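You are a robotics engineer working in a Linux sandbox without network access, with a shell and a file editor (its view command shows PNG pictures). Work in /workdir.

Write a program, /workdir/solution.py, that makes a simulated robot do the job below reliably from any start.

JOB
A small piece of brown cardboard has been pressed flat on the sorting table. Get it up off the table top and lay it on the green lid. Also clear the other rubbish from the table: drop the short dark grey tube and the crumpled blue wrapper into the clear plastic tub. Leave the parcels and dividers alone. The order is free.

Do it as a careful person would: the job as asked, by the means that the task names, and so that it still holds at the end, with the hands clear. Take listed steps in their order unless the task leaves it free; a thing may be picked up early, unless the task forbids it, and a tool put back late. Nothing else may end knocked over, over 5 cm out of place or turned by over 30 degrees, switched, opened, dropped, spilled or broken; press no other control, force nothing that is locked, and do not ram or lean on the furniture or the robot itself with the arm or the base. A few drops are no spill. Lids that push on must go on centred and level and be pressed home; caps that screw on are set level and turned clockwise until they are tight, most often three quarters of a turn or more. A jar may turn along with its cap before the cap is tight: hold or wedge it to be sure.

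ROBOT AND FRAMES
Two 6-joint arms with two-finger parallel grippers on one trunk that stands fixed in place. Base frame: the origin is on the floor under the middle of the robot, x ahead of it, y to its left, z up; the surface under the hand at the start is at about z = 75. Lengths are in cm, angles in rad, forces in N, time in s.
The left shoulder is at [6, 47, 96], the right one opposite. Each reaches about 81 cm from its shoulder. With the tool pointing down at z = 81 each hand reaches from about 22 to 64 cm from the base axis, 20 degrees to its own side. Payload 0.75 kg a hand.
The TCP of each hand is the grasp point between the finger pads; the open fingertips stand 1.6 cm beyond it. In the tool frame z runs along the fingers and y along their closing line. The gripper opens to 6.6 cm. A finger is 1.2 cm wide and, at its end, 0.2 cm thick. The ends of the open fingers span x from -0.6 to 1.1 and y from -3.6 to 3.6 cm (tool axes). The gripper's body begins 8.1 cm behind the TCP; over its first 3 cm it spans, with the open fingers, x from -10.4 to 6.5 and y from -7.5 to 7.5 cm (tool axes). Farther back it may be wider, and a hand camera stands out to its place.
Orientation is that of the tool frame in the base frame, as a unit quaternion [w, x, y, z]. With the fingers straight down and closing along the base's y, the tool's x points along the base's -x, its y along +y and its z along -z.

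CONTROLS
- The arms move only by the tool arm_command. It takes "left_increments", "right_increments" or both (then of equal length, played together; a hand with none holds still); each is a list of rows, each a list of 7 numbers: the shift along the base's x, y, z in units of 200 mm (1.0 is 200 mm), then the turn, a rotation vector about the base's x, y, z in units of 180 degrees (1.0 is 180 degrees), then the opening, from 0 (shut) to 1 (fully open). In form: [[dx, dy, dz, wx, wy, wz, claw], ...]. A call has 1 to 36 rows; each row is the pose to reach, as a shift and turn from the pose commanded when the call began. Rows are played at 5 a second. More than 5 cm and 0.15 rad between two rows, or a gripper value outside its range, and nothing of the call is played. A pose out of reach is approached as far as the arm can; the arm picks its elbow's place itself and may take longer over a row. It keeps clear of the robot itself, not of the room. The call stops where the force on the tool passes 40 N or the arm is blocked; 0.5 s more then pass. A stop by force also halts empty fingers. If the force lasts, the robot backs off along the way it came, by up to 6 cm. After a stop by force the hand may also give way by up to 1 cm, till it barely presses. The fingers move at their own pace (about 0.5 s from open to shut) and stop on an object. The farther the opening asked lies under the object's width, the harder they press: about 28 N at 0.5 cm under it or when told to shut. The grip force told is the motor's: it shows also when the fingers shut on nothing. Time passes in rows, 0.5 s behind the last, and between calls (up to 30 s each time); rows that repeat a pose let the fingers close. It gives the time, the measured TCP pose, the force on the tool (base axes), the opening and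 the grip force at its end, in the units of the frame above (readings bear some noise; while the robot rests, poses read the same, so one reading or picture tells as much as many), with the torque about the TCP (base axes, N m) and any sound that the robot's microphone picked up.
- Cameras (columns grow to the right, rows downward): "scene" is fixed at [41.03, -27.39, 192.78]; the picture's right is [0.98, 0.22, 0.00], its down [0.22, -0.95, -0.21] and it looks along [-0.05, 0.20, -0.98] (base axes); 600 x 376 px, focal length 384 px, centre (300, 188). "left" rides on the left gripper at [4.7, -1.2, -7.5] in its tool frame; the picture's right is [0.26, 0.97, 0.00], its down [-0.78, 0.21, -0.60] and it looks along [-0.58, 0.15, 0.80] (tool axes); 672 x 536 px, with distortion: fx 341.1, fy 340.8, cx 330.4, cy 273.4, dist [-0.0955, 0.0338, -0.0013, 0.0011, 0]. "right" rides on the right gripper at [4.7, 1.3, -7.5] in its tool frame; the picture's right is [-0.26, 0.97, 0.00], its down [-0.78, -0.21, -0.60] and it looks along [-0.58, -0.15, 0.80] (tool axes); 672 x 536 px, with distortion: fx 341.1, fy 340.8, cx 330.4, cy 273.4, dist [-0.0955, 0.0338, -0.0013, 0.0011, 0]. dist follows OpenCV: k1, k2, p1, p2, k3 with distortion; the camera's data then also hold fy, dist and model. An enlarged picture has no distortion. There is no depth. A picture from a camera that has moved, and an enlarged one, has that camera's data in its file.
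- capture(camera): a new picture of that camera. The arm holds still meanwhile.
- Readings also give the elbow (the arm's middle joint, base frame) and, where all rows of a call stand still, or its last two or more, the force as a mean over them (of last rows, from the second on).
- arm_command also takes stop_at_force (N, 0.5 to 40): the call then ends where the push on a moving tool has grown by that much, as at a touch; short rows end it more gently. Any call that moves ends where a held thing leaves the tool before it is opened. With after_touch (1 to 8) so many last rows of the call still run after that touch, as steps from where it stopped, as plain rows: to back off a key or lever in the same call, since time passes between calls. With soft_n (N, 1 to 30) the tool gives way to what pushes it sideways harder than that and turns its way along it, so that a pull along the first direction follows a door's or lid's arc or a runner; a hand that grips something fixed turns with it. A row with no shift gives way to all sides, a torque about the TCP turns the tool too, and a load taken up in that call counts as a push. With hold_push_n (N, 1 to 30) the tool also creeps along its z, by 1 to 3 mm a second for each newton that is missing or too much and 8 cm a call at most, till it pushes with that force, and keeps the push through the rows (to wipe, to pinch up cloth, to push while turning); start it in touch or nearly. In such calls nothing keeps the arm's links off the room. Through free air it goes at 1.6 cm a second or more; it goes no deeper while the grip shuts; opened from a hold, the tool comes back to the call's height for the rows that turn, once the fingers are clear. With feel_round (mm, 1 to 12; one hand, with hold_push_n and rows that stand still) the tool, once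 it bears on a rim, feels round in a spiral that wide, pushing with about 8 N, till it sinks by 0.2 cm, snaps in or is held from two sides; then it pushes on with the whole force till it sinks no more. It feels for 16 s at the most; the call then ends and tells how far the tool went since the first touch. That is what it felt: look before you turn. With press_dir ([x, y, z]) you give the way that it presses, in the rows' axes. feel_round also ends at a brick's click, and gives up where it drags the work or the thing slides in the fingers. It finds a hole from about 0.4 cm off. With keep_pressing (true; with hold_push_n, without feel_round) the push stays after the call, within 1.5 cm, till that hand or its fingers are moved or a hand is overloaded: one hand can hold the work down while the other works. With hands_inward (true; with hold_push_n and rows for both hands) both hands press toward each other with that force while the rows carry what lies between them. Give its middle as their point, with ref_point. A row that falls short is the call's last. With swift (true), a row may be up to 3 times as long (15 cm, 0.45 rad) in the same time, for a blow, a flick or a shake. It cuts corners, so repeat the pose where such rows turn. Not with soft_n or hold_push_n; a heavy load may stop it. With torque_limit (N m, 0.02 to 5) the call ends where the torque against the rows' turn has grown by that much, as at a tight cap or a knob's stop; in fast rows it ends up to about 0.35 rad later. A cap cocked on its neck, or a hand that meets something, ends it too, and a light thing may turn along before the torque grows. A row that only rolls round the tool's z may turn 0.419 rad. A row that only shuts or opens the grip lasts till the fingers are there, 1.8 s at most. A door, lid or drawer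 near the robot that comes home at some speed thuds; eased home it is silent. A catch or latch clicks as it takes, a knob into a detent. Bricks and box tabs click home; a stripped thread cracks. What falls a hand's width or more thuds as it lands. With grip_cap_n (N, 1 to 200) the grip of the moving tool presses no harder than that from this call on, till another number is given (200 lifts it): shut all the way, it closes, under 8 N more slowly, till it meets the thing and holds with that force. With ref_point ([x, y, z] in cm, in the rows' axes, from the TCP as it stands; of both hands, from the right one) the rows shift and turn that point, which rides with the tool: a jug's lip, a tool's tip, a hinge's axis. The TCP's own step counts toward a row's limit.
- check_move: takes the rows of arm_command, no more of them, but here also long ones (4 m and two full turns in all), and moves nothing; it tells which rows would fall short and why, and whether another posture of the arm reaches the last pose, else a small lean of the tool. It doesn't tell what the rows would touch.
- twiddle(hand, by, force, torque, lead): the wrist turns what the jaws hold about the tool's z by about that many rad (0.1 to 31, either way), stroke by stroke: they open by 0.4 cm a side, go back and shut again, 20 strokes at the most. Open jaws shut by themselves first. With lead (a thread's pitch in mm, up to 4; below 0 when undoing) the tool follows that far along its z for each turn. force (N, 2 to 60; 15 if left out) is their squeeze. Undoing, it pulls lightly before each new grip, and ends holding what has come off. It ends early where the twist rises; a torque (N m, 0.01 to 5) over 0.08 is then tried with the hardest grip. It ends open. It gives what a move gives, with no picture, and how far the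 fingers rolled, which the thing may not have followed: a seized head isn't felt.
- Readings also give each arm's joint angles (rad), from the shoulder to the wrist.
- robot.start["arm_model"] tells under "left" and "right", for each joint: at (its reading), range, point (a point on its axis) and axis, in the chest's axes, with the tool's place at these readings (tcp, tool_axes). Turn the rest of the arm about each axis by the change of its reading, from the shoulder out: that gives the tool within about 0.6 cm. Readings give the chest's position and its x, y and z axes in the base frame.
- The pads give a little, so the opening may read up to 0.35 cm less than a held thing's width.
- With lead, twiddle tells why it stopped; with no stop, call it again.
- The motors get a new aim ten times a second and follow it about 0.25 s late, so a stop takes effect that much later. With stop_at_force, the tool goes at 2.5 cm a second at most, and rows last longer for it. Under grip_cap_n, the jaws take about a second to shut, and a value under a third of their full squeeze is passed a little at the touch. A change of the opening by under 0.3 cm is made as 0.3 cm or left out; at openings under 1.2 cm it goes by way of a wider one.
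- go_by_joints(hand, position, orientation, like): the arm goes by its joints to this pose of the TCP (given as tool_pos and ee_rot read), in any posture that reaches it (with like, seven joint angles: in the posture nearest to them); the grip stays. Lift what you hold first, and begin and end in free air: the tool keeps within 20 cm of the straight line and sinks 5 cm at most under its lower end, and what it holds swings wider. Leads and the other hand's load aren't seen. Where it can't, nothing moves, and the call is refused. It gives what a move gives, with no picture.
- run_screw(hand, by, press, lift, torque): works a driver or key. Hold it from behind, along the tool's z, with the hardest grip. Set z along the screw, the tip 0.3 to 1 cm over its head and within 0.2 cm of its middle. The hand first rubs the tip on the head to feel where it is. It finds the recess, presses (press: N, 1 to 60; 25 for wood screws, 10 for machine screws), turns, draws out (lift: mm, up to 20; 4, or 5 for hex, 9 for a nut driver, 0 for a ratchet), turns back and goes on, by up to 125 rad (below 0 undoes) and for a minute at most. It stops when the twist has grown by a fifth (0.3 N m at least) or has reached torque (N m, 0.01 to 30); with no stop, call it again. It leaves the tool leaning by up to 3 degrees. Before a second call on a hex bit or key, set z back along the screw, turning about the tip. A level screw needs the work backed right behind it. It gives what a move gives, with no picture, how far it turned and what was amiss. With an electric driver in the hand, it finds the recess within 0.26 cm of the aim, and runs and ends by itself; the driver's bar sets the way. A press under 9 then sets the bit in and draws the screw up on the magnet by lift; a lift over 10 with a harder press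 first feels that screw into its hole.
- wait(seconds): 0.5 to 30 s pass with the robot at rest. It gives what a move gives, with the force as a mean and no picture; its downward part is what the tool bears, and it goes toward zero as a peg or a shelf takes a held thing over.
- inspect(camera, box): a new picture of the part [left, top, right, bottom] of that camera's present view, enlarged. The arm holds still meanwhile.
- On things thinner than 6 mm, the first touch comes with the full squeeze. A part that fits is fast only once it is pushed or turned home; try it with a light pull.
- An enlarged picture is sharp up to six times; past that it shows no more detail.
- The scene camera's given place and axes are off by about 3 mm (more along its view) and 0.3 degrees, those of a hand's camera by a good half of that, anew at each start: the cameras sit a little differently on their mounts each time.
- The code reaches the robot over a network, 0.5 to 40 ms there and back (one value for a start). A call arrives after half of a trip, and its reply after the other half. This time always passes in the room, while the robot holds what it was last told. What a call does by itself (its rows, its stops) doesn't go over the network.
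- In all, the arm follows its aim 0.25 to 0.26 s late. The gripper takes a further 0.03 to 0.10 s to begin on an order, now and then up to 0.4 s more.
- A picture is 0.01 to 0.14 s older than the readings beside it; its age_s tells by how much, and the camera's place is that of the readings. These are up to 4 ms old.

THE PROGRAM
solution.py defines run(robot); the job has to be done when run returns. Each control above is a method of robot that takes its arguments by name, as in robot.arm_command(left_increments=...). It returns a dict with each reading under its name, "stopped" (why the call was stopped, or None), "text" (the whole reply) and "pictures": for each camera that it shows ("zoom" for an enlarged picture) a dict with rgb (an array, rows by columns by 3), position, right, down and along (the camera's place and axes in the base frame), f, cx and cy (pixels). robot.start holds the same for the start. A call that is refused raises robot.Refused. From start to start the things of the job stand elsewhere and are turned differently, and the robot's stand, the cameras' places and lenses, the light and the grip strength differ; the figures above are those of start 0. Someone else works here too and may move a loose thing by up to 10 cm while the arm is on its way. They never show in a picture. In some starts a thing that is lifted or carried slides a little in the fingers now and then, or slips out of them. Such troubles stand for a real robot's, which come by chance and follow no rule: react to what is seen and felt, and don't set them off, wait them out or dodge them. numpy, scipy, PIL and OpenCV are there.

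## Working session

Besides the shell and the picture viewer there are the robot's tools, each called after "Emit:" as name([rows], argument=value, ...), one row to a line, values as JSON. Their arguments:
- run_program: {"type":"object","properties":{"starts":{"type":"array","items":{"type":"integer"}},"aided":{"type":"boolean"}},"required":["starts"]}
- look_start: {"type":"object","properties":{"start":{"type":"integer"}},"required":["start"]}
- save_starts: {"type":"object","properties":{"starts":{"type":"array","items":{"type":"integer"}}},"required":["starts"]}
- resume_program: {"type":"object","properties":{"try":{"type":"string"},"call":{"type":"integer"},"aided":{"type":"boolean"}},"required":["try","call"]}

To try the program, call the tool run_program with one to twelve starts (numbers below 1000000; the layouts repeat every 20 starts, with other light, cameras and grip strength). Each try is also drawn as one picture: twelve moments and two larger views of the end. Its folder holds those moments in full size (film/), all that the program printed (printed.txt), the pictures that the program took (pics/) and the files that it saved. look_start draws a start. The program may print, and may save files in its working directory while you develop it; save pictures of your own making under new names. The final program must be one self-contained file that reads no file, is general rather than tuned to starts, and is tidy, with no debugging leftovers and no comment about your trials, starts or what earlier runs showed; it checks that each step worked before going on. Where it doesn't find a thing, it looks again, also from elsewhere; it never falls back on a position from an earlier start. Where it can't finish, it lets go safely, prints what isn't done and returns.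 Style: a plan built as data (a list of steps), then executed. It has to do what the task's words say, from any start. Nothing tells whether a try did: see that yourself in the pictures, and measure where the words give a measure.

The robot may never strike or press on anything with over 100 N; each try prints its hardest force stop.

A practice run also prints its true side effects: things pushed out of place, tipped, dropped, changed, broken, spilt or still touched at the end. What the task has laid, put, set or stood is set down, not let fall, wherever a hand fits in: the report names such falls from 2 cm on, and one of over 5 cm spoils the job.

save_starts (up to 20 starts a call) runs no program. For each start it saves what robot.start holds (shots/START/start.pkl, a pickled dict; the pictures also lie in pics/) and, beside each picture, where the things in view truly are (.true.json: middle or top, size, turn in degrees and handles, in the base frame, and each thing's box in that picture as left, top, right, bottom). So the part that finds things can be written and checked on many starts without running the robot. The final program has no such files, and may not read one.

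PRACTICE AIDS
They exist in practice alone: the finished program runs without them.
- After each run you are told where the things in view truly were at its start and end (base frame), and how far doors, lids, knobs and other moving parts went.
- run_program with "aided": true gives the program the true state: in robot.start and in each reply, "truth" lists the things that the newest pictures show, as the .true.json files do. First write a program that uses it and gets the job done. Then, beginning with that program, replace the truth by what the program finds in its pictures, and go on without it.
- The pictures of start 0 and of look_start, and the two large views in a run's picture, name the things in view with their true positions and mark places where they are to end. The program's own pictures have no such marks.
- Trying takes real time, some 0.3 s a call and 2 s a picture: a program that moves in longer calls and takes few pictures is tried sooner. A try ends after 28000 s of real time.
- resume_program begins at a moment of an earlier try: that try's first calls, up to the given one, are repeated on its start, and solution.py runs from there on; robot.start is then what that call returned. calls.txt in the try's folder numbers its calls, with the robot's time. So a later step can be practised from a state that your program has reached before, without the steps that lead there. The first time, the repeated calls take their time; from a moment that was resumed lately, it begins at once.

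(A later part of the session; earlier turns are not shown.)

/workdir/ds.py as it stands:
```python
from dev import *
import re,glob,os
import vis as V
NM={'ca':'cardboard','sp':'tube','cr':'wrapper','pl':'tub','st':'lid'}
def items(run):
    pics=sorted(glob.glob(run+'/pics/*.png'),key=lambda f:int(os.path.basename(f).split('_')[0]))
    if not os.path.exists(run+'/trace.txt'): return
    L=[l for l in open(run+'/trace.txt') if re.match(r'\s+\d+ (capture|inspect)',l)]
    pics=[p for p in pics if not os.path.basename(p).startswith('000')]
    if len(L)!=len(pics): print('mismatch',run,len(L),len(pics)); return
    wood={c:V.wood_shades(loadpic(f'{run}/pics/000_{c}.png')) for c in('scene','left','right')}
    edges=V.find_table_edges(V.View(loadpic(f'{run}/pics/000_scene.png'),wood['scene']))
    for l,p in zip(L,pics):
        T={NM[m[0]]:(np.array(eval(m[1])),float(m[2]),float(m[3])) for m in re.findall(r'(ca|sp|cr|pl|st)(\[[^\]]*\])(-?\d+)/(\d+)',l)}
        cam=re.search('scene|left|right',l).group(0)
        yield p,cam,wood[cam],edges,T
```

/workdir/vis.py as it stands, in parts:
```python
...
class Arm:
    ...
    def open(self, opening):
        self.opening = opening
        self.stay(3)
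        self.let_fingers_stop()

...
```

```bash
cd /workdir && cat src/e_job.py src/z_debug.py
```

```text
# --------------------------------------------------------------- the steps

class Job:
    """What is known about the table, and the steps that can be taken on it."""

    def __init__(self, robot):
        self.robot = robot
        self.arms = [Arm(robot, "left"), Arm(robot, "right")]
        self.wood = wood_shades(robot.start["pictures"]["scene"])
        self.scene = View(robot.start["pictures"]["scene"], self.wood)
        self.edges = find_table_edges(self.scene)
        self.things = {}
        self.cleared = set()       # the things that are in their places
        self.brought = set()       # the things that were last seen in the hand, going over the tub
        self.arm = self.grasp = None
        self.source = None         # the pose in which the held thing was taken
        self.load = None           # points on the held thing, in the tool frame
        self.offset = np.zeros(3)  # from where the scene camera sees a place to where the hand finds it

    def obstacles(self, *but):
        return [ROBOT_STAND] + [self.for_hand(name) for name in self.things if name not in but]

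    def for_hand(self, name):
        return self.things[name]._replace(middle=self.things[name].middle + self.offset)

    def find(self, name, view, middle, reach):
        if name == "cardboard" and "tub" in self.things:
            view = view.without(self.things["tub"])  # wood seen through it looks like cardboard
        lid = self.things.get("lid")
        on_lid = name in GRIP_FORCE and reach < 15 and lid and lid.outside(middle) < 0
        return FINDERS[name](view, Area(middle, reach, self.edges, LID_TOP if on_lid else TABLE))

    def zoom(self, middle, reach):
        """An enlarged scene picture that shows `reach` all round a point."""
        size, distance = self.scene.size, np.linalg.norm(middle - self.scene.eye)
        half = size / 2 * np.clip(2 * reach * self.scene.picture["f"] / distance / size[1], 1 / 6, 0.9)
        centre = np.clip(self.scene.project(middle), half, size - half)
        box = [int(value) for value in (*(centre - half), *(centre + half))]
        return View(self.robot.inspect(camera="scene", box=box)["pictures"]["zoom"], self.wood)

    def look_closely(self, name, middle, reach=4.0):
        return self.find(name, self.zoom(middle, reach + 3 + 0.7 * SIZE[name][0]), middle, reach)

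    def look_into(self, tub, name):
        """Look at the tub's floor, where its rim may hide most of a thing."""
        floor = Area(at_height(tub.middle, TABLE), 10.0, edges_round(tub.outline(TABLE, TUB_FLOOR)), TABLE, 0.22)
        return FINDERS[name](self.zoom(floor.middle, 15.0), floor)

    def sightings(self, name, place):
        """Look for a thing in the whole scene, then part by part, then with each hand's camera."""
        if name in self.things:
            yield self.look_closely(name, self.things[name].middle)
        if name in self.brought:
            yield self.look_into(self.things[place], name)
        if name != place == "lid":
            yield self.look_closely(name, self.things[place].middle, 14.0)
        for x, y in product((32, 58), (-36, -12, 12, 34)):
            rough = self.look_closely(name, np.array([x, y, TABLE]), 19.0)
            yield rough and self.look_closely(name, rough.middle)
        for arm in self.arms:
            for x, y in ((30, 30), (30, 5), (45, 18)):
                arm.move(Pose(np.array([x, y * np.sign(arm.shoulder[1]), 102.0]), TOOL_DOWN))
                view = arm.view()
                seen = self.find(name, view, arm.pose.place + (8, 0, 0), 24.0)
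                yield seen if seen and view.shows_all_round(seen) else None
            arm.park()

    def locate(self, name, place):
        seen = next(filter(None, self.sightings(name, place)), None)
        self.things.pop(name, None)
        if seen:
            self.things[name] = seen
        elif name in self.brought:
            print(f"The {name} went down over the tub and is not on the table; the rim may hide it.")
        else:
            raise Setback(f"the {name} is nowhere to be seen")
        self.brought.discard(name)
        return seen

    def best_grasp(self, name, place):
        """The cost, the arm and the grasp with which the thing is best taken to its place."""
        options = []
        for arm in self.arms:
            stretch = apart(arm.shoulder, self.things[place].middle)
            grasp, cost = choose_grasp(arm, self.things[name], self.obstacles(name))
            if grasp and stretch < (70 if place == "lid" else 78):
                options.append((cost + 0.1 * max(0, stretch - 62), arm, grasp))
        return min(options, key=lambda option: option[0], default=(np.inf, None, None))

    def check_hold(self):
        grasp = self.grasp
        if not 0.55 * grasp.width < self.arm.width < min(grasp.width + 0.9, grasp.opening - 0.15):
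            raise Setback(f"it is not between the fingers, which read {self.arm.width} cm")

    def sight(self, thing, reach):
        """The thing as the hand's camera shows it, with its heading kept on the same side."""
        seen = FINDERS[thing.name](self.arm.view(), Area(thing.middle, reach, self.edges[:0], thing.floor))
        if seen is None or apart(seen.middle, thing.middle) > reach - 1:
            raise Setback("it is not where it was seen")
        return seen._replace(yaw=thing.yaw + wrap(seen.yaw - thing.yaw, np.pi))

    def has_moved(self, place):
        """Look again at the lid or the tub, and note where it is if someone has moved it."""
        before = self.things[place]
        view = self.zoom(before.middle, 15.0 + 0.7 * SIZE[place][0])
        seen = self.find(place, view, before.middle, 12.0)
        if not seen or (apart(seen.middle, before.middle) < 1.5 and abs(wrap(seen.yaw - before.yaw, np.pi)) < 0.3):
            return False
        if place == "tub" and tub_contrast(view, before, 0.5) > 0.7 * tub_contrast(view, seen, 0.5):
            return False
        self.things[place] = seen
        return True

    def survey(self, name, place):
        """With the arms out of the way, see where everything is."""
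        for arm in self.arms:
            arm.park()
        self.scene = View(self.robot.capture(camera="scene")["pictures"]["scene"], self.wood)
        self.edges = find_table_edges(self.scene)
        self.offset = np.zeros(3)
        self.things = {}
        for other in FINDERS:
            seen = other not in self.cleared and self.find(other, self.scene, WORK_MIDDLE, WORK_REACH)
            if seen:
                self.things[other] = seen
        goal, thing = self.locate(place, place), self.locate(name, place)
        if thing is None or goal.outside(thing.middle) < -ARRIVED[place]:
            self.cleared.add(name)

    def make_room(self, name, place):
        """Where the fingers cannot stand on both sides of a thing, slide it into the clear."""
        thing, others = self.things[name], self.obstacles(name)
        cost = self.best_grasp(name, place)[0]
        if name == "cardboard":
            propped = thing.floor == TABLE and self.things["lid"].outside(thing.outline(TABLE)).min() < -0.5
            footholds = thing.points(0.0, np.array([-0.5, 0.5]) * FULL_OPENING, TABLE)
            if cost < 1.4 and not propped and inside_edges(self.edges, footholds).min() > 0.3:
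                return
        elif cost < np.inf:
            return
        arm, press, way = choose_slide(self.arms, thing, others, self.edges)
        self.arm, arm.opening = arm, FULL_OPENING
        arm.move(press.backed(5, SLANT).level_with(TUB_RIM + 9))
        arm.settle(press.backed(5, SLANT), 0.6)
        press = press.shifted(self.sight(thing, 3.5).middle - thing.middle)
        arm.shut(GRIP_FORCE["cardboard"])
        arm.settle(press.backed(2.0), 0.4)
        if not arm.feel_down(press, 1.0):
            raise Setback("the fingertips do not meet it")
        arm.drag(way)
        self.survey(name, place)
        if apart(self.things[name].middle, thing.middle + way) > 2.5:
            raise Setback("it has not slid into the clear")

    def line_up(self, name, place):
        """Come down over the thing, looking at it from three heights to centre and level the hand."""
        thing = self.things[name]
        _, arm, grasp = self.best_grasp(name, place)
        if grasp is None:
            raise Setback("no hand has room to take it")
        self.arm, self.grasp = arm, grasp
        arm.opening = FULL_OPENING
        lowest = SIZE[name][2] + 1.5
        levels = np.linspace(lowest - 12 * grasp.pose(thing).axes[2, 2], lowest, 3)
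        arm.move(grasp.pose(thing).backed(levels[0], SLANT).level_with(TUB_RIM + 9))
        places, middles = [], []
        for level in levels:
            arm.settle(grasp.pose(thing).backed(level, SLANT), 0.7)
            thing = self.sight(thing, 3.5 if middles else 6.5)
            places.append(arm.pose.place)
            middles.append(thing.middle)
            if arm.opening != grasp.opening:
                arm.open(grasp.opening)

        # A hand that leans from its readings sees the thing drift in step with its height.
        heights = np.subtract(places, middles)[:, 2]
        course = np.polyfit(heights, places, 1)[0]
        drift, middle = np.polyfit(heights, middles, 1)
        skew = np.cross(course, drift) / (course @ (course - drift))
        if np.abs(middles - middle - np.outer(heights, drift)).max() > 0.3 or np.linalg.norm(skew) > 0.25:
            raise Setback("it shifted while the hand came down")
        arm.add_skew(skew)
        self.offset = np.clip(at_height(middle - self.things[name].middle, 0), -1.5, 1.5)
        self.things[name] = thing._replace(middle=middle - self.offset)

    def straddle(self, name, place):
        """Lower the open fingers on either side of the thing."""
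        arm, grasp, thing = self.arm, self.grasp, self.for_hand(name)
        height = SIZE[name][2]
        for _ in range(3):
            arm.settle(grasp.pose(thing).backed(height + 1.0), 0.25, 1.0)
            thing = self.sight(thing, 2.5)
            goal = grasp.pose(thing)
            if name == "wrapper":
                arm.feel_down(goal, -0.8, 0.35)
                if arm.pose.place[2] - goal.place[2] < 1.5:
                    break
            elif arm.feel_down(goal, 1.2) and arm.pose.place[2] - goal.place[2] < 1.1:
                if name == "tube":
                    break
                thing = self.sight(thing, 2.5)
                along, across, _ = arm.pose.to_tool(thing.middle) - FINGERTIPS
                if abs(across) < 0.45 and abs(along) < 0.9:
                    break
        else:
            raise Setback("the fingers do not come down beside it")
        self.things[name] = thing._replace(middle=thing.middle - self.offset)

    def take(self, name, place):
        """Close gently on the thing and lift it just clear of the table and the lid."""
        arm, thing = self.arm, self.for_hand(name)
        pose = self.grasp.pose(thing)
        if name == "tube":
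            arm.lift_off(0.3)
        arm.shut(GRIP_FORCE[name])
        for _ in range(3):
            if name != "wrapper" and arm.width > self.grasp.width + 0.4:
                arm.lift_off(0.15)
                arm.let_fingers_stop()
        self.check_hold()
        length, width, height = SIZE[name]
        if name == "wrapper":
            body = [thing.outline(thing.floor + share * height, (scale * length, scale * width))
                    for share, scale in ((0.1, 0.7), (0.5, 1.0), (0.9, 0.7))]
            body.append(thing.points(np.array([-0.63, 0.63]) * length, 0.0, thing.floor + height / 2))
        else:
            body = [thing.outline(thing.floor), thing.outline(thing.floor + height)]
        self.load = pose.to_tool(np.vstack(body))
        self.source = Pose(arm.pose.place, pose.axes)
        arm.settle(self.source.shifted((LID_TOP + 1.5 - thing.floor) * UP), 0.5, 0.6)
        self.check_hold()

    def carry_to_lid(self, name, place):
        """Carry the thing level and low to the middle of the lid."""
        arm = self.arm
        level = Pose(arm.pose.place, self.source.axes)
        self.has_moved(place)
        for _ in range(3):
            level = choose_lay(arm, self.for_hand(place), level, self.obstacles(name, place))
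            arm.settle(level.shifted(0.3 * UP), 0.8, 1.5)
            self.check_hold()
            if not self.has_moved(place):
                return
        raise Setback("the lid does not stay in its place")

    def lay_down(self, name, place):
        """Lower the thing till it rests on the lid."""
        arm = self.arm
        if not arm.feel_down(arm.pose.level_with(LID_TOP + FINGERTIPS[2]), 1.3, leeway=1.0):
            raise Setback("the lid is not under the hand")

    def carry_to_tub(self, name, place):
        """Carry the thing low toward the tub, then up and over its rim."""
        arm = self.arm
        hand = np.vstack([gripper_points(self.grasp.opening), self.load])
        for _ in range(3):
            tub = self.for_hand(place)
            drop = choose_drop(arm, tub, self.load, hand)
            start = low = arm.pose
            for distance in range(2, 30, 2):
                ahead = start.shifted(distance * heading(bearing(tub.middle - start.place)))
                spare = room(ahead.to_base(hand), self.obstacles(name, place))
                if room(ahead.to_base(hand), [tub]) < 5 or spare < 0.3 or arm.strain(ahead.shifted(12 * UP)) > 1:
                    break
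                low = ahead
            arm.move(low, 2.0)
            z = max(over_rim(pose, hand) for pose in arm.path(low, drop, np.linspace(0, 1, 8))) + 1
            arm.rise(z)
            self.check_hold()
            if self.has_moved(place):
                continue
            self.brought.add(name)
            arm.move(drop.level_with(z), 2.0)
            arm.settle(drop, 0.7)
            self.check_hold()
            if not self.has_moved(place):
                return
        raise Setback("the tub does not stay in its place")

    def let_go(self, name, place):
        self.arm.open(self.grasp.opening)
        self.load = None

    def confirm(self, name, place):
        self.survey(name, place)
        if name not in self.cleared:
            raise Setback(f"it has not ended up at the {place}")

    def recover(self, put_back):
        """Put back whatever is still held, open the hand and take it up out of the way."""
        arm = self.arm
        if arm is None:
            return
        arm.let_fingers_stop()
        if put_back and self.load is not None and arm.width > 0.55 * self.grasp.width:
            arm.move(self.source.level_with(max(arm.pose.place[2], self.source.place[2] + 2) + 1), 2.0)
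            arm.settle(self.source.shifted(2 * UP), 0.7)
            arm.feel_down(self.source, 0.0)
        self.load = None
        if arm.opening == 0 and arm.width > 0.5:
            arm.open(min(FULL_OPENING, arm.width + 1.5))
        arm.park()


# ---------------------------------------------------------------- the plan

Step = namedtuple("Step", "action thing place")


def build_plan():
    pick = [Job.survey, Job.make_room, Job.line_up, Job.straddle, Job.take]
    into_tub = [*pick, Job.carry_to_tub, Job.let_go, Job.confirm]
    onto_lid = [*pick, Job.carry_to_lid, Job.lay_down, Job.let_go, Job.confirm]
    errands = [("tube", "tub", into_tub), ("wrapper", "tub", into_tub), ("cardboard", "lid", onto_lid)]
    return [Step(action, thing, place) for thing, place, actions in errands for action in actions]


def execute(job, plan):
    """Take the steps in turn. After a setback that thing's steps begin anew. Returns what is not done."""
    setbacks = {step.thing: 0 for step in plan}
    undone = {}
    pending = list(plan)
    while pending:
        action, thing, place = pending.pop(0)
        others = [step for step in pending if step.thing != thing]
        try:
            action(job, thing, place)
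            if thing in job.cleared:
                pending = others
        except (Setback, job.robot.Refused) as trouble:
            print(f"{thing}, {action.__name__}: {trouble}")
            for put_back in (True, True, False):
                try:
                    job.recover(put_back)
                    break
                except (Setback, job.robot.Refused) as hitch:
                    print(f"{thing}, recover: {hitch}")
            setbacks[thing] += 1
            if setbacks[thing] < ATTEMPTS:
                pending = [step for step in plan if step.thing == thing] + others
            else:
                pending, undone[thing] = others, place
    return undone


def run(robot):
    undone = execute(Job(robot), build_plan())
    for thing, place in undone.items():
        print(f"Not done: the {thing} could not be brought to the {place}.")
    if not undone:
        print("Done: the tube and the wrapper are in the tub, and the cardboard lies on the lid.")


# ---- development tracing only
_run = run
STAGE = ()
def run(robot):
    import time, traceback
    np.set_printoptions(precision=2, suppress=True, linewidth=200)
    log = open('trace.txt', 'w'); n = [0]
    def P(*a): print(*a, file=log, flush=True)
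    class R:
        start = robot.start; Refused = robot.Refused
        def __getattr__(s, k):
            def f(**kw):
                n[0] += 1
                r = getattr(robot, k)(**kw)
                if k == 'arm_command':
                    h = 'left' if 'left_increments' in kw else 'right'
                    P('   ', n[0], r['clock'], h[0], len(kw[h+'_increments']), r[h+'_tool_pos'], 'F', r[h+'_contact_force'], 'g', r[h+'_grip_width'], r[h+'_grasp_force'], r['stopped'] or '', *[l for l in r['text'].split('\n') if 'sound' in l or 'short' in l or 'heard' in l])
                else:
                    P('   ', n[0], k, kw.get('camera'), *[f"{t['name'][:2]}{t['centre']}{t['yaw']:.0f}/{t['tilt']}".replace(' ','') for t in r.get('truth') or [] if t['name'][:2] in ('ca','sp','cr','pl','st')])
                return r
            return f
    def trace(cls, name):
        g = getattr(cls, name)
        def f(s, *a, **k):
            P(name, *[x for x in a if isinstance(x, str)])
            try: r = g(s, *a, **k)
            except Setback as e: P('SETBACK', e); raise
            if name == 'line_up': P('  grasp', s.arm.side, np.array(s.grasp), 'skew', np.degrees(s.arm.tilt), 'offset', s.offset)
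            if name == 'carry_to_tub': P('  drop', s.arm.polar(s.arm.pose))
            if r is not None: P(' ', name, '->', r)
            return r
        f.__name__ = name; setattr(cls, name, f)
    for k in 'survey make_room line_up straddle take carry_to_lid lay_down carry_to_tub let_go confirm recover has_moved'.split(): trace(Job, k)
    trace(Arm, 'feel_down')
    import pickle
    D = []; _play = Arm.play
    def play(s, poses, **o):
        try: _play(s, poses, **o)
        finally:
            D.append(dict(n=n[0], side=s.side, rows=len(poses), step=np.array(poses[-1]), sense=s.sense.copy(), pose=tuple(s.as_read(s.pose)), r={k: v for k, v in s.reply.items() if k != 'pictures'}))
    Arm.play = play
    _move = Arm.move
    def move(s, goal, *a, **k):
        _move(s, goal, *a, **k); e = goal.twist_to(s.pose); D[-1]['miss'] = e
        log.seek(log.tell() - 1); P('miss', e[:3], np.degrees(e[3:]).round(1))
    Arm.move = move
    if STAGE:
        rng = np.random.default_rng(int(robot.start['pictures']['scene']['rgb'].sum()))
        done = set()
        def stage(k):
            g = getattr(Job, k)
            def f(s, name, place):
                if name in done or name not in STAGE: return g(s, name, place)
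                done.add(name); arm = s.arm; goal = s.for_hand(place); start = arm.pose
                d = heading(bearing(start.place - goal.middle) + rng.uniform(-1, 1) * (0.9 if place == 'tub' else 0.3))
                out = {'tube': rng.uniform(2, 4), 'wrapper': rng.uniform(3, 6), 'cardboard': rng.uniform(-3, 4)}[name]
                p = next(goal.middle + r * d for r in np.arange(0, 40, .1) if goal.outside(goal.middle + r * d) > out)
                if place == 'tub': arm.rise(93)
                for _ in range(50):
                    to = Pose(at_height(p, arm.pose.place[2]), turn(UP * rng.uniform(-1.5, 1.5)) @ start.axes)
                    if arm.strain(to) < 1: break
                arm.settle(to, .5, 2.0)
                if place == 'tub': arm.settle(to.level_with(89.5 if name == 'wrapper' else 89), .5)
                arm.open(s.grasp.opening); s.load = None
                raise Setback(f'staged release {out:.1f}')
            f.__name__ = k; setattr(Job, k, f)
        stage('carry_to_tub'); stage('carry_to_lid')
    for k, g in list(FINDERS.items()):
        def f(v, a, g=g, k=k):
            r = g(v, a); P('      find', k, a.reach, *([r.middle, round(float(np.degrees(r.yaw)), 1)] if r else [None])); return r
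        FINDERS[k] = f
    t = time.process_time(); _run(R()); P('cpu', time.process_time() - t); pickle.dump((robot.start['arm_model'], D), open('moves.pkl', 'wb'))
```

```bash
cd /workdir && cat tr.sh show.py ed.py; ls runs | tail -8; ls runs/014_start103; cat runs/014_start103/printed.txt; grep -n "SETBACK\|^[a-z_]* [a-z]* [a-z]*$" runs/014_start103/trace.txt | head -120
```

```text
# usage: tr.sh run from-pattern lines
awk "/$2/{p=1} p" runs/$1/trace.txt | grep -v "find [a-z]* 49.0" | sed 's/ st\[[^ ]*//; s/  */ /g; s/\[ /[/g' | cut -c1-${4:-150} | head -$3
from ds import *
import sys
ims=[]
for a in sys.argv[1:]:
    run,ns=a.split(':'); run='runs/'+run.replace('_','_start'); X=list(items(run)); L=[l.split()[0] for l in open(run+'/trace.txt') if re.match(r'\s+\d+ (capture|inspect)',l)]
    for n in ns.split(','):
        if n[0].isdigit(): k=L.index(n)
        else:
            pat,o=n.split('+'); t=open(run+'/trace.txt').read(); k=len(re.findall(r'\n\s+\d+ (?:capture|inspect)',t[:t.index('\n'+pat.replace('.',' '))]))+int(o)
        im=loadpic(X[k][0])['rgb']; ims.append(cv2.resize(im,(460,int(460*im.shape[0]/im.shape[1])),interpolation=cv2.INTER_AREA))
save(mosaic(ims,min(3,len(ims))),'a')
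def sub(f,a,b,new):
    f='/workdir/src/'+f; s=open(f).read(); i=s.index(a); j=s.index(b,i) if b else len(s)
    open(f,'w').write(s[:i]+new+s[j:])
def rep(f,a,b):
    f='/workdir/src/'+f; s=open(f).read(); assert s.count(a)==1,(s.count(a),a); open(f,'w').write(s.replace(a,b))
013_start71
013_start78
014_start100
014_start101
014_start102
014_start103
014_start104
014_start105
calls.txt
film
film.png
moves.pkl
pics
printed.txt
solution.py
trace.txt
tube, line_up: it is not where it was seen
tube, carry_to_tub: stopped in row 7 (left hand): the held thing left the tool; the commanded pose is now the measured one
wrapper, carry_to_tub: stopped in row 13 (left hand): the held thing left the tool; the commanded pose is now the measured one
wrapper, survey: the wrapper is nowhere to be seen
wrapper, survey: the wrapper is nowhere to be seen
wrapper, survey: the wrapper is nowhere to be seen
wrapper, survey: the wrapper is nowhere to be seen
wrapper, survey: the wrapper is nowhere to be seen
wrapper, survey: the wrapper is nowhere to be seen
cardboard, carry_to_lid: stopped in row 11 (right hand): the held thing left the tool; the commanded pose is now the measured one
cardboard, line_up: no hand has room to take it
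cardboard, make_room: it has not slid into the clear
cardboard, make_room: it has not slid into the clear
cardboard, make_room: it has not slid into the clear
cardboard, make_room: it has not slid into the clear
Not done: the wrapper could not be brought to the tub.
1:survey tube tub
14:make_room tube tub
15:line_up tube tub
28:SETBACK it is not where it was seen
33:survey tube tub
44:make_room tube tub
45:line_up tube tub
59:straddle tube tub
81:take tube tub
91:survey tube tub
102:make_room tube tub
103:line_up tube tub
117:straddle tube tub
136:take tube tub
141:carry_to_tub tube tub
155:let_go tube tub
158:confirm tube tub
159:survey tube tub
172:survey wrapper tub
182:make_room wrapper tub
183:line_up wrapper tub
195:straddle wrapper tub
216:take wrapper tub
230:survey wrapper tub
274:SETBACK the wrapper is nowhere to be seen
277:survey wrapper tub
321:SETBACK the wrapper is nowhere to be seen
324:survey wrapper tub
368:SETBACK the wrapper is nowhere to be seen
371:survey wrapper tub
415:SETBACK the wrapper is nowhere to be seen
418:survey wrapper tub
462:SETBACK the wrapper is nowhere to be seen
465:survey wrapper tub
509:SETBACK the wrapper is nowhere to be seen
512:survey cardboard lid
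522:make_room cardboard lid
523:line_up cardboard lid
535:straddle cardboard lid
551:take cardboard lid
562:survey cardboard lid
572:make_room cardboard lid
615:survey cardboard lid
628:line_up cardboard lid
629:SETBACK no hand has room to take it
632:survey cardboard lid
642:make_room cardboard lid
681:survey cardboard lid
694:SETBACK it has not slid into the clear
697:survey cardboard lid
707:make_room cardboard lid
740:survey cardboard lid
753:SETBACK it has not slid into the clear
756:survey cardboard lid
766:make_room cardboard lid
797:survey cardboard lid
810:SETBACK it has not slid into the clear
813:survey cardboard lid
823:make_room cardboard lid
855:survey cardboard lid
869:SETBACK it has not slid into the clear
872:survey cardboard lid
882:make_room cardboard lid
910:survey cardboard lid
924:line_up cardboard lid
937:straddle cardboard lid
953:take cardboard lid
957:carry_to_lid cardboard lid
967:lay_down cardboard lid
981:let_go cardboard lid
984:confirm cardboard lid
985:survey cardboard lid
```

```bash
cd /workdir && sed -n 172,240p runs/014_start103/trace.txt | sed 's/  */ /g' | cut -c1-260; ls runs/014_start103/film
```

```text
survey wrapper tub
 100 capture scene ca[34.1,-21.4,75.2]-173/0 st[62.2,-26.3,75.8]-65/0 sp[61.8,3.7,78.2]93/0 pl[58.0,6.4,81.2]-113/0 cr[25.7,9.4,77.2]123/0
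 find lid 49.0 [ 60.99 -26.06 76.7 ] 25.7
 find tub 49.0 [56.85 6.77 87.5 ] 156.6
 find cardboard 49.0 [ 33.09 -21.25 75.4 ] 13.0
 find wrapper 49.0 [24.84 8.96 77.25] 128.8
 101 inspect scene ca[34.1,-21.4,75.2]-173/0 st[62.2,-26.3,75.8]-65/0 sp[61.8,3.7,78.2]93/0 pl[58.0,6.4,81.2]-113/0 cr[25.7,9.4,77.2]123/0
 find tub 4.0 [56.87 6.64 87.5 ] 156.6
 102 inspect scene ca[34.1,-21.4,75.2]-173/0 st[62.2,-26.3,75.8]-65/0 sp[61.8,3.7,78.2]93/0 pl[58.0,6.4,81.2]-113/0 cr[25.7,9.4,77.2]123/0
 find wrapper 4.0 [24.91 8.96 77.25] 130.7
make_room wrapper tub
line_up wrapper tub
 103 141.5 l 23 [28.09, 10.05, 96.18] F [-11.4, 16.2, -5.2] g 6.61 0.1 miss [-0.14 0.26 -0.32] [1.2 0.3 0.1]
 104 142.4 l 2 [28.12, 9.75, 94.84] F [2.3, -3.6, 6.8] g 6.61 0.2 miss [-0.11 -0.04 0.24] [0.1 0. 0.2]
 105 capture left ca[34.1,-21.4,75.2]-173/0 st[62.2,-26.3,75.8]-65/0 sp[61.8,3.7,78.2]93/0 pl[58.0,6.4,81.2]-113/0 cr[25.7,9.4,77.2]123/0
 find wrapper 6.5 [25.98 8.85 77.25] 127.5
 106 143.8 l 4 [28.27, 9.28, 88.95] F [3.0, -4.2, 5.6] g 6.61 0.1 miss [-0.05 0.1 0.06] [-0.2 0.4 -0. ]
 107 capture left ca[34.1,-21.4,75.2]-173/0 st[62.2,-26.3,75.8]-65/0 sp[61.8,3.7,78.2]93/0 pl[58.0,6.4,81.2]-113/0 cr[25.7,9.4,77.2]123/0
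 find wrapper 3.5 [25.96 8.81 77.25] 126.3
 108 145.2 l 4 [27.21, 8.86, 83.11] F [3.1, -5.4, 4.6] g 6.61 0.0 miss [-0.06 0.06 -0.07] [ 0. -0.1 0.2]
 109 capture left ca[34.1,-21.4,75.2]-173/0 st[62.2,-26.3,75.8]-65/0 sp[61.8,3.7,78.2]93/0 pl[58.0,6.4,81.2]-113/0 cr[25.7,9.4,77.2]123/0
 find wrapper 3.5 [25.87 8.6 77.25] 125.0
 grasp left [ 3.14 0.26 -0.17 0. 6.6 5.8 ] skew [-4.14 2.22 -1.03] offset [ 0.92 -0.45 0. ]
straddle wrapper tub
 110 146.4 l 3 [27.56, 7.62, 82.46] F [-10.4, 16.6, 0.8] g 6.61 0.1 miss [-0.14 0.11 -0.22] [-0.2 0. -0.6]
 111 147.3 l 2 [27.66, 7.47, 82.64] F [-10.5, 17.0, 0.9] g 6.61 0.2 miss [-0.04 -0.04 -0.04] [-0.1 0.1 -0.5]
 112 capture left ca[34.1,-21.4,75.2]-173/0 st[62.2,-26.3,75.8]-65/0 sp[61.8,3.7,78.2]93/0 pl[58.0,6.4,81.2]-113/0 cr[25.7,9.4,77.2]123/0
 find wrapper 2.5 [25.9 8.36 77.25] 124.9
feel_down
 113 148.3 l 2 [27.73, 7.52, 82.35] F [1.5, -1.0, 4.0] g 6.61 0.0 miss [0.07 0.05 0.06] [ 0.3 -0.1 0.3]
 114 149.3 l 2 [27.75, 7.43, 82.13] F [1.9, -3.5, 5.8] g 6.61 0.1 miss [ 0.11 -0.05 0.13] [ 0. -0.2 0.4]
 115 150.2 l 2 [27.65, 7.48, 81.85] F [3.2, -4.8, 5.1] g 6.61 0.1 miss [0.07 0.02 0.07] [-0. -0.2 0.1]
 116 151.2 l 2 [27.48, 7.53, 81.44] F [3.9, -4.1, 5.2] g 6.61 0.0 miss [-0.02 0.03 -0.06] [-0.1 -0. -0.1]
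 117 152.1 l 2 [27.37, 7.51, 81.11] F [4.0, -5.7, 6.1] g 6.61 0.1 miss [-0. -0.03 0.02] [-0.1 -0. -0.1]
 118 153.0 l 2 [27.23, 7.53, 80.85] F [3.3, -4.1, 5.3] g 6.61 0.1 miss [-0.04 -0.03 0.09] [-0.1 -0. -0.1]
 119 154.0 l 2 [27.13, 7.63, 80.45] F [4.1, -4.9, 5.1] g 6.61 0.0 miss [-0.05 0.06 -0.05] [-0.1 0. 0. ]
 120 154.9 l 2 [26.95, 7.66, 79.98] F [0.8, 2.0, 3.6] g 6.61 0.0 miss [-0.12 0.01 -0.12] [ 0.3 0.3 -0. ]
 121 155.9 l 2 [27.04, 7.58, 79.74] F [4.7, -4.8, 6.0] g 6.61 0.0 miss [ 0.12 -0.1 0.11] [-0. -0. -0.]
 122 156.8 l 2 [26.8, 7.76, 79.33] F [3.6, -5.0, 3.4] g 6.61 0.1 miss [-0.05 0.04 -0.06] [ 0.1 0. -0. ]
 123 157.8 l 2 [26.78, 7.79, 79.02] F [3.0, -4.2, 4.9] g 6.61 0.0 miss [0.04 0.01 0.04] [ 0. -0.2 0. ]
 124 158.7 l 2 [26.67, 7.88, 78.7] F [4.7, -4.4, 4.3] g 6.61 0.1 miss [0.03 0.05 0.03] [ 0. -0. 0.1]
 125 159.6 l 2 [26.6, 7.95, 78.26] F [3.2, -4.7, 4.9] g 6.61 0.1 miss [ 0.05 0.07 -0.09] [ 0. -0. 0.2]
 126 160.6 l 2 [26.42, 7.93, 77.96] F [3.2, -5.4, 4.6] g 6.61 0.1 miss [ 0. -0.01 0.05] [-0.1 -0.1 0. ]
 feel_down -> False
take wrapper tub
 127 162.5 l 3 [26.23, 7.98, 77.82] F [-1.8, 3.5, 3.3] g 4.79 5.1 
 128 163.2 l 1 [26.22, 8.0, 77.78] F [2.7, -4.7, 6.3] g 4.45 5.9 
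 129 164.0 l 1 [26.22, 8.0, 77.78] F [2.7, -3.4, 6.1] g 4.23 7.3 
 130 164.7 l 1 [26.22, 8.0, 77.78] F [3.5, -3.3, 4.9] g 4.14 9.1 
 131 165.4 l 1 [26.21, 8.0, 77.78] F [2.7, -3.7, 5.0] g 4.12 8.3 
 132 167.4 l 7 [26.32, 7.87, 80.61] F [-1.7, 3.7, -8.5] g 4.14 9.3 miss [ 0.11 -0.13 -0.37] [ 0.1 0. -0.3]
 133 169.5 l 8 [26.44, 7.53, 93.04] F [-2.7, 3.7, -8.6] g 4.14 8.9 miss [ 0.12 -0.34 0.04] [-0. 0. -0.2]
 134 173.8 l 17 [38.69, 4.12, 92.98] F [-1.9, 3.3, -0.1] g 1.18 0.0 stopped in row 13 (left hand): the held thing left the tool; the commanded pose is now the measured one left hand out of reach, approached as far as the arm can: row 12 (row 12: the arm is str
recover
 135 174.5 l 1 [38.68, 4.1, 92.98] F [-1.4, 2.0, -1.2] g 0.0 0.1 
 136 175.3 l 1 [38.68, 4.1, 93.0] F [-2.4, 2.1, -0.6] g 0.0 0.0 
 137 176.2 l 4 [38.69, 4.14, 93.03] F [1.3, -0.5, -4.2] g 0.0 0.0 left hand out of reach, approached as far as the arm can: row 2 (row 2: the arm is stretched; short by 1.0 cm and 0.0 rad)miss [ 0.01 0.04 -4.47] [ 0. -0. 0.2]
 138 182.2 l 27 [29.03, 49.21, 106.35] F [11.9, 0.2, 5.6] g 0.0 0.0 miss [ 0.13 -0.07 0.33] [ 1.4 -0.2 -0.1]
survey wrapper tub
 139 capture scene ca[34.1,-21.4,75.2]-173/0 st[62.2,-26.3,75.8]-65/0 sp[61.8,3.7,78.2]93/0 pl[58.0,6.4,81.2]-113/0 cr[18.0,42.3,2.3]81/140
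 find lid 49.0 [ 60.99 -26.06 76.7 ] 25.6
 find tub 49.0 [56.85 6.77 87.5 ] 156.6
 find cardboard 49.0 [ 33.09 -21.25 75.4 ] 13.0
 find wrapper 49.0 None
 140 inspect scene ca[34.1,-21.4,75.2]-173/0 st[62.2,-26.3,75.8]-65/0 sp[61.8,3.7,78.2]93/0 pl[58.0,6.4,81.2]-113/0 cr[18.0,42.3,2.3]81/140
 find tub 4.0 [56.88 6.64 87.5 ] 156.5
 141 inspect scene ca[34.1,-21.4,75.2]-173/0 st[62.2,-26.3,75.8]-65/0 sp[61.8,3.7,78.2]93/0 pl[58.0,6.4,81.2]-113/0 cr[18.0,42.3,2.3]81/140
 find wrapper 19.0 None
 142 inspect scene ca[34.1,-21.4,75.2]-173/0 st[62.2,-26.3,75.8]-65/0 sp[61.8,3.7,78.2]93/0 pl[58.0,6.4,81.2]-113/0 cr[18.0,42.3,2.3]81/140
00_0s.png
01_40s.png
02_91s.png
03_135s.png
04_204s.png
05_294s.png
06_430s.png
07_494s.png
08_555s.png
09_629s.png
10_721s.png
11_789s.png
```

View /workdir/runs/014_start103/film.png

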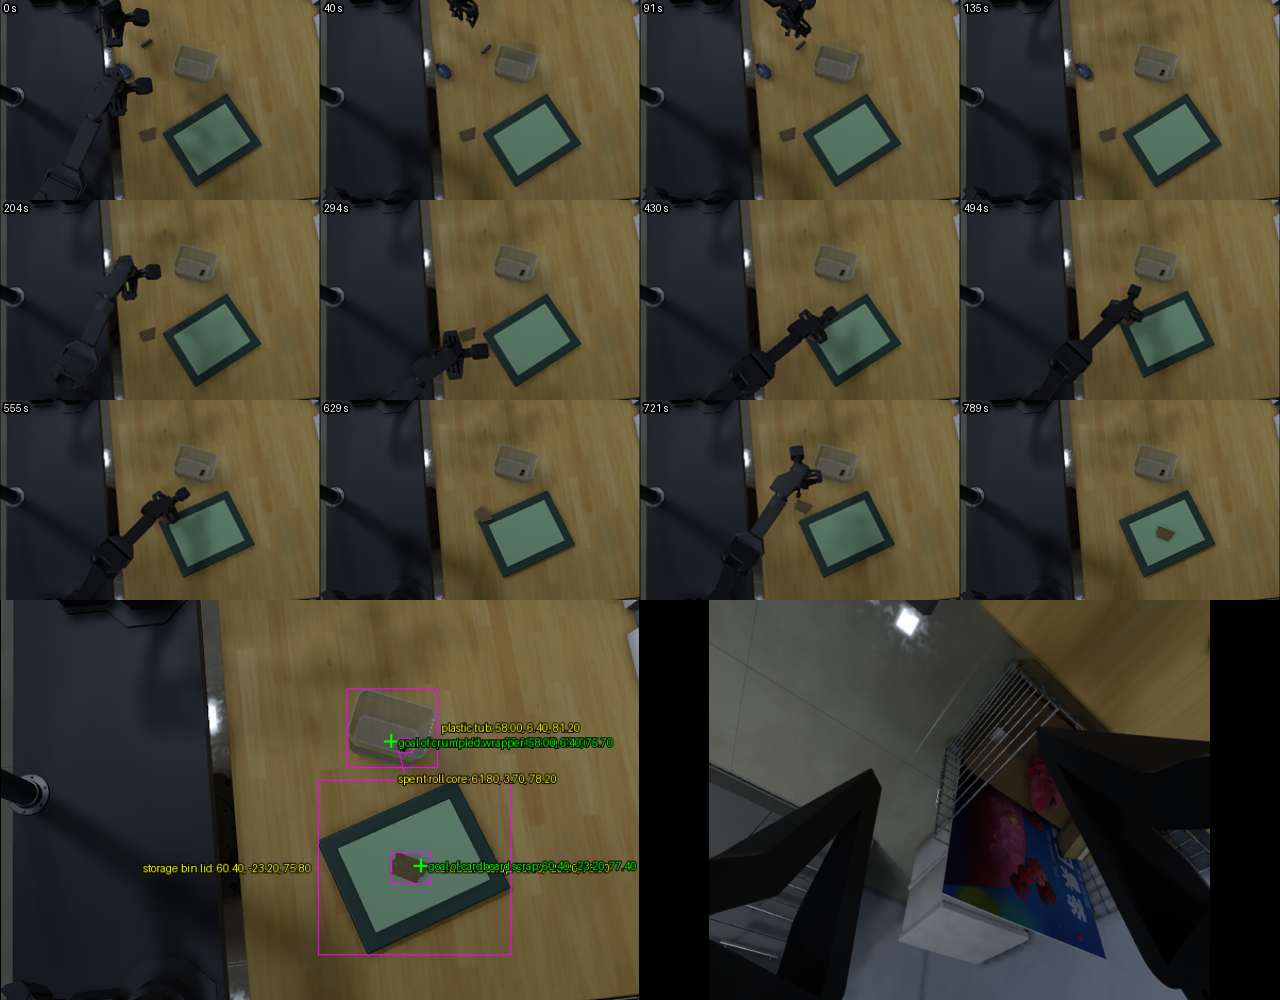

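```bash
cd /workdir && python3 -c "
import pickle
m,D=pickle.load(open('runs/014_start103/moves.pkl','rb'))
for d in D:
    if 132<=d['n']<=138: print(d['n'], d['step'], d['r']['text'][:1500]); print('---')
"; grep -h "held thing left" runs/01[0-4]*/printed.txt | cut -c1-60 | sort | uniq -c
```

```text
132 [ 0.48198114 -0.7665208   4.80494422 -0.03134438 -0.02710986  0.00561842] clock: 167.4
left_tool_pos: [26.32, 7.87, 80.61]
left_ee_rot: [-0.12, 0.461, 0.879, 0.002]
left_contact_force: [-1.7, 3.7, -8.5]
left_torque: [-0.38, -0.11, 0.05]
left_grip_width: 4.14
left_grasp_force: 9.3
left_joint angles: [1.037, 0.651, 0.0, 1.492, 0.131, 1.21, 0.01]
left_elbow: [17.71, 27.3, 116.28]
right_tool_pos: [23.37, -61.82, 105.99]
right_ee_rot: [0.004, 0.343, 0.939, 0.008]
right_contact_force: [-0.4, 0.2, 0.3]
right_torque: [0.03, -0.01, 0.05]
right_grip_width: 6.61
right_grasp_force: 0.0
right_joint angles: [-0.723, -0.433, 0.0, 1.997, 0.017, 1.578, -0.023]
right_elbow: [0.6, -42.3, 125.7]
left joints allow a turn about the tool's z of: [2.967, -2.967]
chest position: [0.01, -0.02, 96.02]
chest axes: [[1.0, 0.0, 0.0], [0.0, 1.0, 0.0], [0.0, 0.0, 1.0]]
---
133 [-1.29521808e-01  2.06574208e-01  1.24092729e+01  6.52177037e-17
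 -7.71573132e-17  2.69991773e-16] clock: 169.5
left_tool_pos: [26.44, 7.53, 93.04]
left_ee_rot: [-0.12, 0.462, 0.878, 0.002]
left_contact_force: [-2.7, 3.7, -8.6]
left_torque: [-0.36, -0.1, 0.01]
left_grip_width: 4.14
left_grasp_force: 8.9
left_joint angles: [1.038, 0.49, 0.0, 1.325, 0.122, 1.536, 0.051]
left_elbow: [15.8, 30.3, 119.72]
right_tool_pos: [23.37, -61.82, 105.99]
right_ee_rot: [0.004, 0.343, 0.939, 0.008]
right_contact_force: [0.8, -0.2, 0.0]
right_torque: [-0.02, 0.0, 0.02]
right_grip_width: 6.61
right_grasp_force: 0.1
right_joint angles: [-0.723, -0.433, 0.0, 1.997, 0.017, 1.578, -0.023]
right_elbow: [0.6, -42.3, 125.7]
left joints allow a turn about the tool's z of: [2.967, -2.967]
chest position: [0.01, -0.02, 96.02]
chest axes: [[1.0, 0.0, 0.0], [0.0, 1.0, 0.0], [0.0, 0.0, 1.0]]
---
134 [18.23154525 -3.69745524 -1.57550935  0.15000758  0.02861612 -1.29583389] clock: 173.8
left_tool_pos: [38.69, 4.12, 92.98]
left_ee_rot: [-0.111, 0.796, 0.591, 0.072]
left_contact_force: [-1.9, 3.3, -0.1]
left_torque: [-0.33, -0.14, -0.07]
left_grip_width: 1.18
left_grasp_force: 0.0
left_joint angles: [0.969, 1.091, 0.0, 0.222, -0.152, 2.054, -0.953]
left_elbow: [22.61, 22.79, 104.6]
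left hand out of reach, approached as far as the arm can: row 12 (row 12: the arm is stretched; short by 1.5 cm and 0.105 rad)
right_tool_pos: [23.37, -61.82, 105.99]
right_ee_rot: [0.004, 0.343, 0.939, 0.008]
right_contact_force: [-0.6, 1.0, 0.2]
right_torque: [0.04, 0.0, -0.02]
right_grip_width: 6.61
right_grasp_force: 0.1
right_joint angles: [-0.723, -0.433, 0.0, 1.997, 0.017, 1.578, -0.023]
right_elbow: [0.6, -42.3, 125.7]
left joints allow a turn about the tool's z of: [2.094, -4.014]
chest position: [0.01, -0.02, 96.02]
chest axes: [[1.0, 0.0, 0.0], [0.0, 1.0, 0.0], [0.0, 0.0, 1.0]]
heard: thud, thud
stopped in row 13 (left hand): the held thing left the tool; the commanded pose is now the measured one
---
135 [0. 0. 0. 0. 0. 0.] clock: 174.5
left_tool_pos: [38.68, 4.1, 92.98]
left_ee_rot: [-0.111, 0.797, 0.59, 0.071]
left_contact_force: [-1.4, 2.0, -1.2]
left_mean force: [-2.35, 2.83, -0.87]
left_torque: [-0.13, -0.23, 0.0]
left_grip_width: 0.0
left_grasp_force: 0.1
left_joint angles: [0.969, 1.087, 0.0, 0.225, -0.15, 2.051, -0.953]
left_elbow: [22.61, 22.79, 104.6]
right_tool_pos: [23.37, -61.82, 105.99]
right_ee_rot: [0.004, 0.343, 0.939, 0.008]
right_contact_force: [-0.4, 0.6, 0.0]
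right_mean force: [0.12, -0.41, -0.25]
right_torque: [0.0, 0.01, 0.03]
right_grip_width: 6.61
right_grasp_force: 0.1
right_joint angles: [-0.723, -0.433, 0.0, 1.997, 0.017, 1.578, -0.023]
right_elbow: [0.6, -42.3, 125.7]
left joints allow a turn about the tool's z of: [2.094, -4.014]
chest position: [0.01, -0.02, 96.02]
chest axes: [[1.0, 0.0, 0.0], [0.0, 1.0, 0.0], [0.0, 0.0, 1.0]]
---
136 [0. 0. 0. 0. 0. 0.] clock: 175.3
left_tool_pos: [38.68, 4.1, 93.0]
left_ee_rot: [-0.111, 0.797, 0.59, 0.071]
left_contact_force: [-2.4, 2.1, -0.6]
left_mean force: [-1.96, 2.29, -0.44]
left_torque: [-0.12, -0.2, 0.02]
left_grip_width: 0.0
left_grasp_force: 0.0
left_joint angles: [0.969, 1.089, 0.0, 0.225, -0.15, 2.051, -0.953]
left_elbow: [22.61, 22.79, 104.6]
right_tool_pos: [23.37, -61.82, 105.99]
right_ee_rot: [0.004, 0.343, 0.939, 0.008]
right_contact_force: [-0.2, -0.2, -0.8]
right_mean force: [-0.07, -0.17, -0.15]
right_torque: [-0.01, -0.01, 0.01]
right_grip_width: 6.61
right_grasp_force: 0.1
right_joint angles: [-0.723, -0.433, 0.0, 1.997, 0.017, 1.578, -0.023]
right_elbow: [0.6, -42.3, 125.7]
left joints allow a turn about the tool's z of: [2.094, -4.014]
chest position: [0.01, -0.02, 96.02]
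chest axes: [[1.0, 0.0, 0.0], [0.0, 1.0, 0.0], [0.0, 0.0, 1.0]]
---
137 [-1.69639082e-02  2.35330536e-02  5.55628934e+00 -1.59007119e-02
 -1.14621001e-02 -1.36611445e-16] clock: 176.2
left_tool_pos: [38.69, 4.14, 93.03]
left_ee_rot: [-0.111, 0.796, 0.591, 0.071]
left_contact_force: [1.3, -0.5, -4.2]
left_torque: [-0.23, -0.09, -0.05]
left_grip_width: 0.0
left_grasp_force: 0.0
left_joint angles: [0.969, 1.093, 0.0, 0.215, -0.152, 2.058, -0.953]
left_elbow: [22.62, 22.81, 104.49]
left hand out of reach, approached as far as the arm can: row 2 (row 2: the arm is stretched; short by 1.0 cm and 0.0 rad)
right_tool_pos: [23.37, -61.82, 105.99]
right_ee_rot: [0.004, 0.343, 0.939, 0.008]
right_contact_force: [0.5, 0.0, 0.3]
right_torque: [-0.02, 0.02, 0.03]
right_grip_width: 6.61
right_grasp_force: 0.0
right_joint angles: [-0.723, -0.433, 0.0, 1.997, 0.017, 1.578, -0.023]
right_elbow: [0.6, -42.3, 125.7]
left joints allow a turn about the tool's z of: [2.094, -4.014]
chest position: [0.01, -0.02, 96.02]
chest axes: [[1.0, 0.0, 0.0], [0.0, 1.0, 0.0], [0.0, 0.0, 1.0]]
---
138 [-10.01905459  45.20092689  11.19797559  -0.137217    -0.34673488
   1.95686226] clock: 182.2
left_tool_pos: [29.03, 49.21, 106.35]
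left_ee_rot: [0.02, -0.058, 0.997, 0.049]
left_contact_force: [11.9, 0.2, 5.6]
left_torque: [0.1, -0.36, -0.06]
left_grip_width: 0.0
left_grasp_force: 0.0
left_joint angles: [-0.01, -0.449, 0.0, 1.998, -0.099, 1.557, 0.105]
left_elbow: [-1.62, 46.89, 125.59]
right_tool_pos: [23.37, -61.82, 105.99]
right_ee_rot: [0.004, 0.343, 0.939, 0.008]
right_contact_force: [0.1, -0.2, 0.5]
right_torque: [-0.04, 0.01, 0.03]
right_grip_width: 6.61
right_grasp_force: 0.0
right_joint angles: [-0.723, -0.433, 0.0, 1.997, 0.017, 1.578, -0.023]
right_elbow: [0.6, -42.3, 125.7]
left joints allow a turn about the tool's z of: [3.142, -2.793]
chest position: [0.01, -0.02, 96.02]
chest axes: [[1.0, 0.0, 0.0], [0.0, 1.0, 0.0], [0.0, 0.0, 1.0]]
---
      3 cardboard, carry_to_lid: stopped in row 11 (right hand): the
      1 cardboard, take: stopped in row 7 (right hand): the held thi
      1 tube, carry_to_tub: stopped in row 7 (left hand): the held t
      1 tube, carry_to_tub: stopped in row 9 (left hand): the held t
      1 tube, take: stopped in row 3 (left hand): the held thing lef
      1 wrapper, carry_to_tub: stopped in row 13 (left hand): the he
```

```bash
cd /workdir && sed -n 130,137p runs/014_start103/calls.txt | cut -c1-200; cat > solution.py <<'E'
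def run(robot):
    for i in range(5):
        r = robot.capture(camera='scene')
        print(r.get('clock'), [(t['name'], t['centre']) for t in r.get('truth') or [] if t['name'][:2] == 'cr'], [l for l in r['text'].split('\n') if 'heard' in l])
        if i == 0: robot.capture(camera='left')
        r = robot.wait(seconds=0.5); print(r['clock'], [l for l in r['text'].split('\n') if 'heard' in l])
E
```

```text
130 164.7 s arm_command
131 165.4 s arm_command
132 167.4 s arm_command
133 169.5 s arm_command
134 173.8 s arm_command
135 174.5 s arm_command
136 175.3 s arm_command
137 176.2 s arm_command
```

Emit:
resume_program(try="014_start103", call=134, aided=true)

```text
start 103: the program ran to its end; ended at 179 s after 11 calls; force stops 0; side effects: blue film on the floor; picture: runs/015_start103/film.png
truly, at the start (base frame, cm): cardboard scrap middle [34.1, -21.4, 75.2], turned -173.0 degrees; storage bin lid middle [62.2, -26.3, 75.8], turned -65.0 degrees; spent roll core middle [38.0, 22.0, 75.8], turned -60.0 degrees; plastic tub middle [58.0, 6.4, 81.2], turned -113.0 degrees; crumpled wrapper middle [25.7, 9.4, 77.2], turned 123.0 degrees
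truly, at the end (base frame, cm): cardboard scrap middle [34.1, -21.4, 75.2], turned -173.0 degrees; storage bin lid middle [62.2, -26.3, 75.8], turned -65.0 degrees; spent roll core middle [61.8, 3.7, 78.2], turned 93.0 degrees; plastic tub middle [58.0, 6.4, 81.2], turned -113.0 degrees
None [('crumpled wrapper', [18.0, 42.9, 2.7])] []
174.9 []
None [('crumpled wrapper', [18.0, 42.3, 2.3])] []
175.9 []
None [('crumpled wrapper', [18.0, 42.3, 2.3])] []
177.0 []
None [('crumpled wrapper', [18.0, 42.3, 2.3])] []
178.1 []
None [('crumpled wrapper', [18.0, 42.3, 2.3])] []
179.1 []
```

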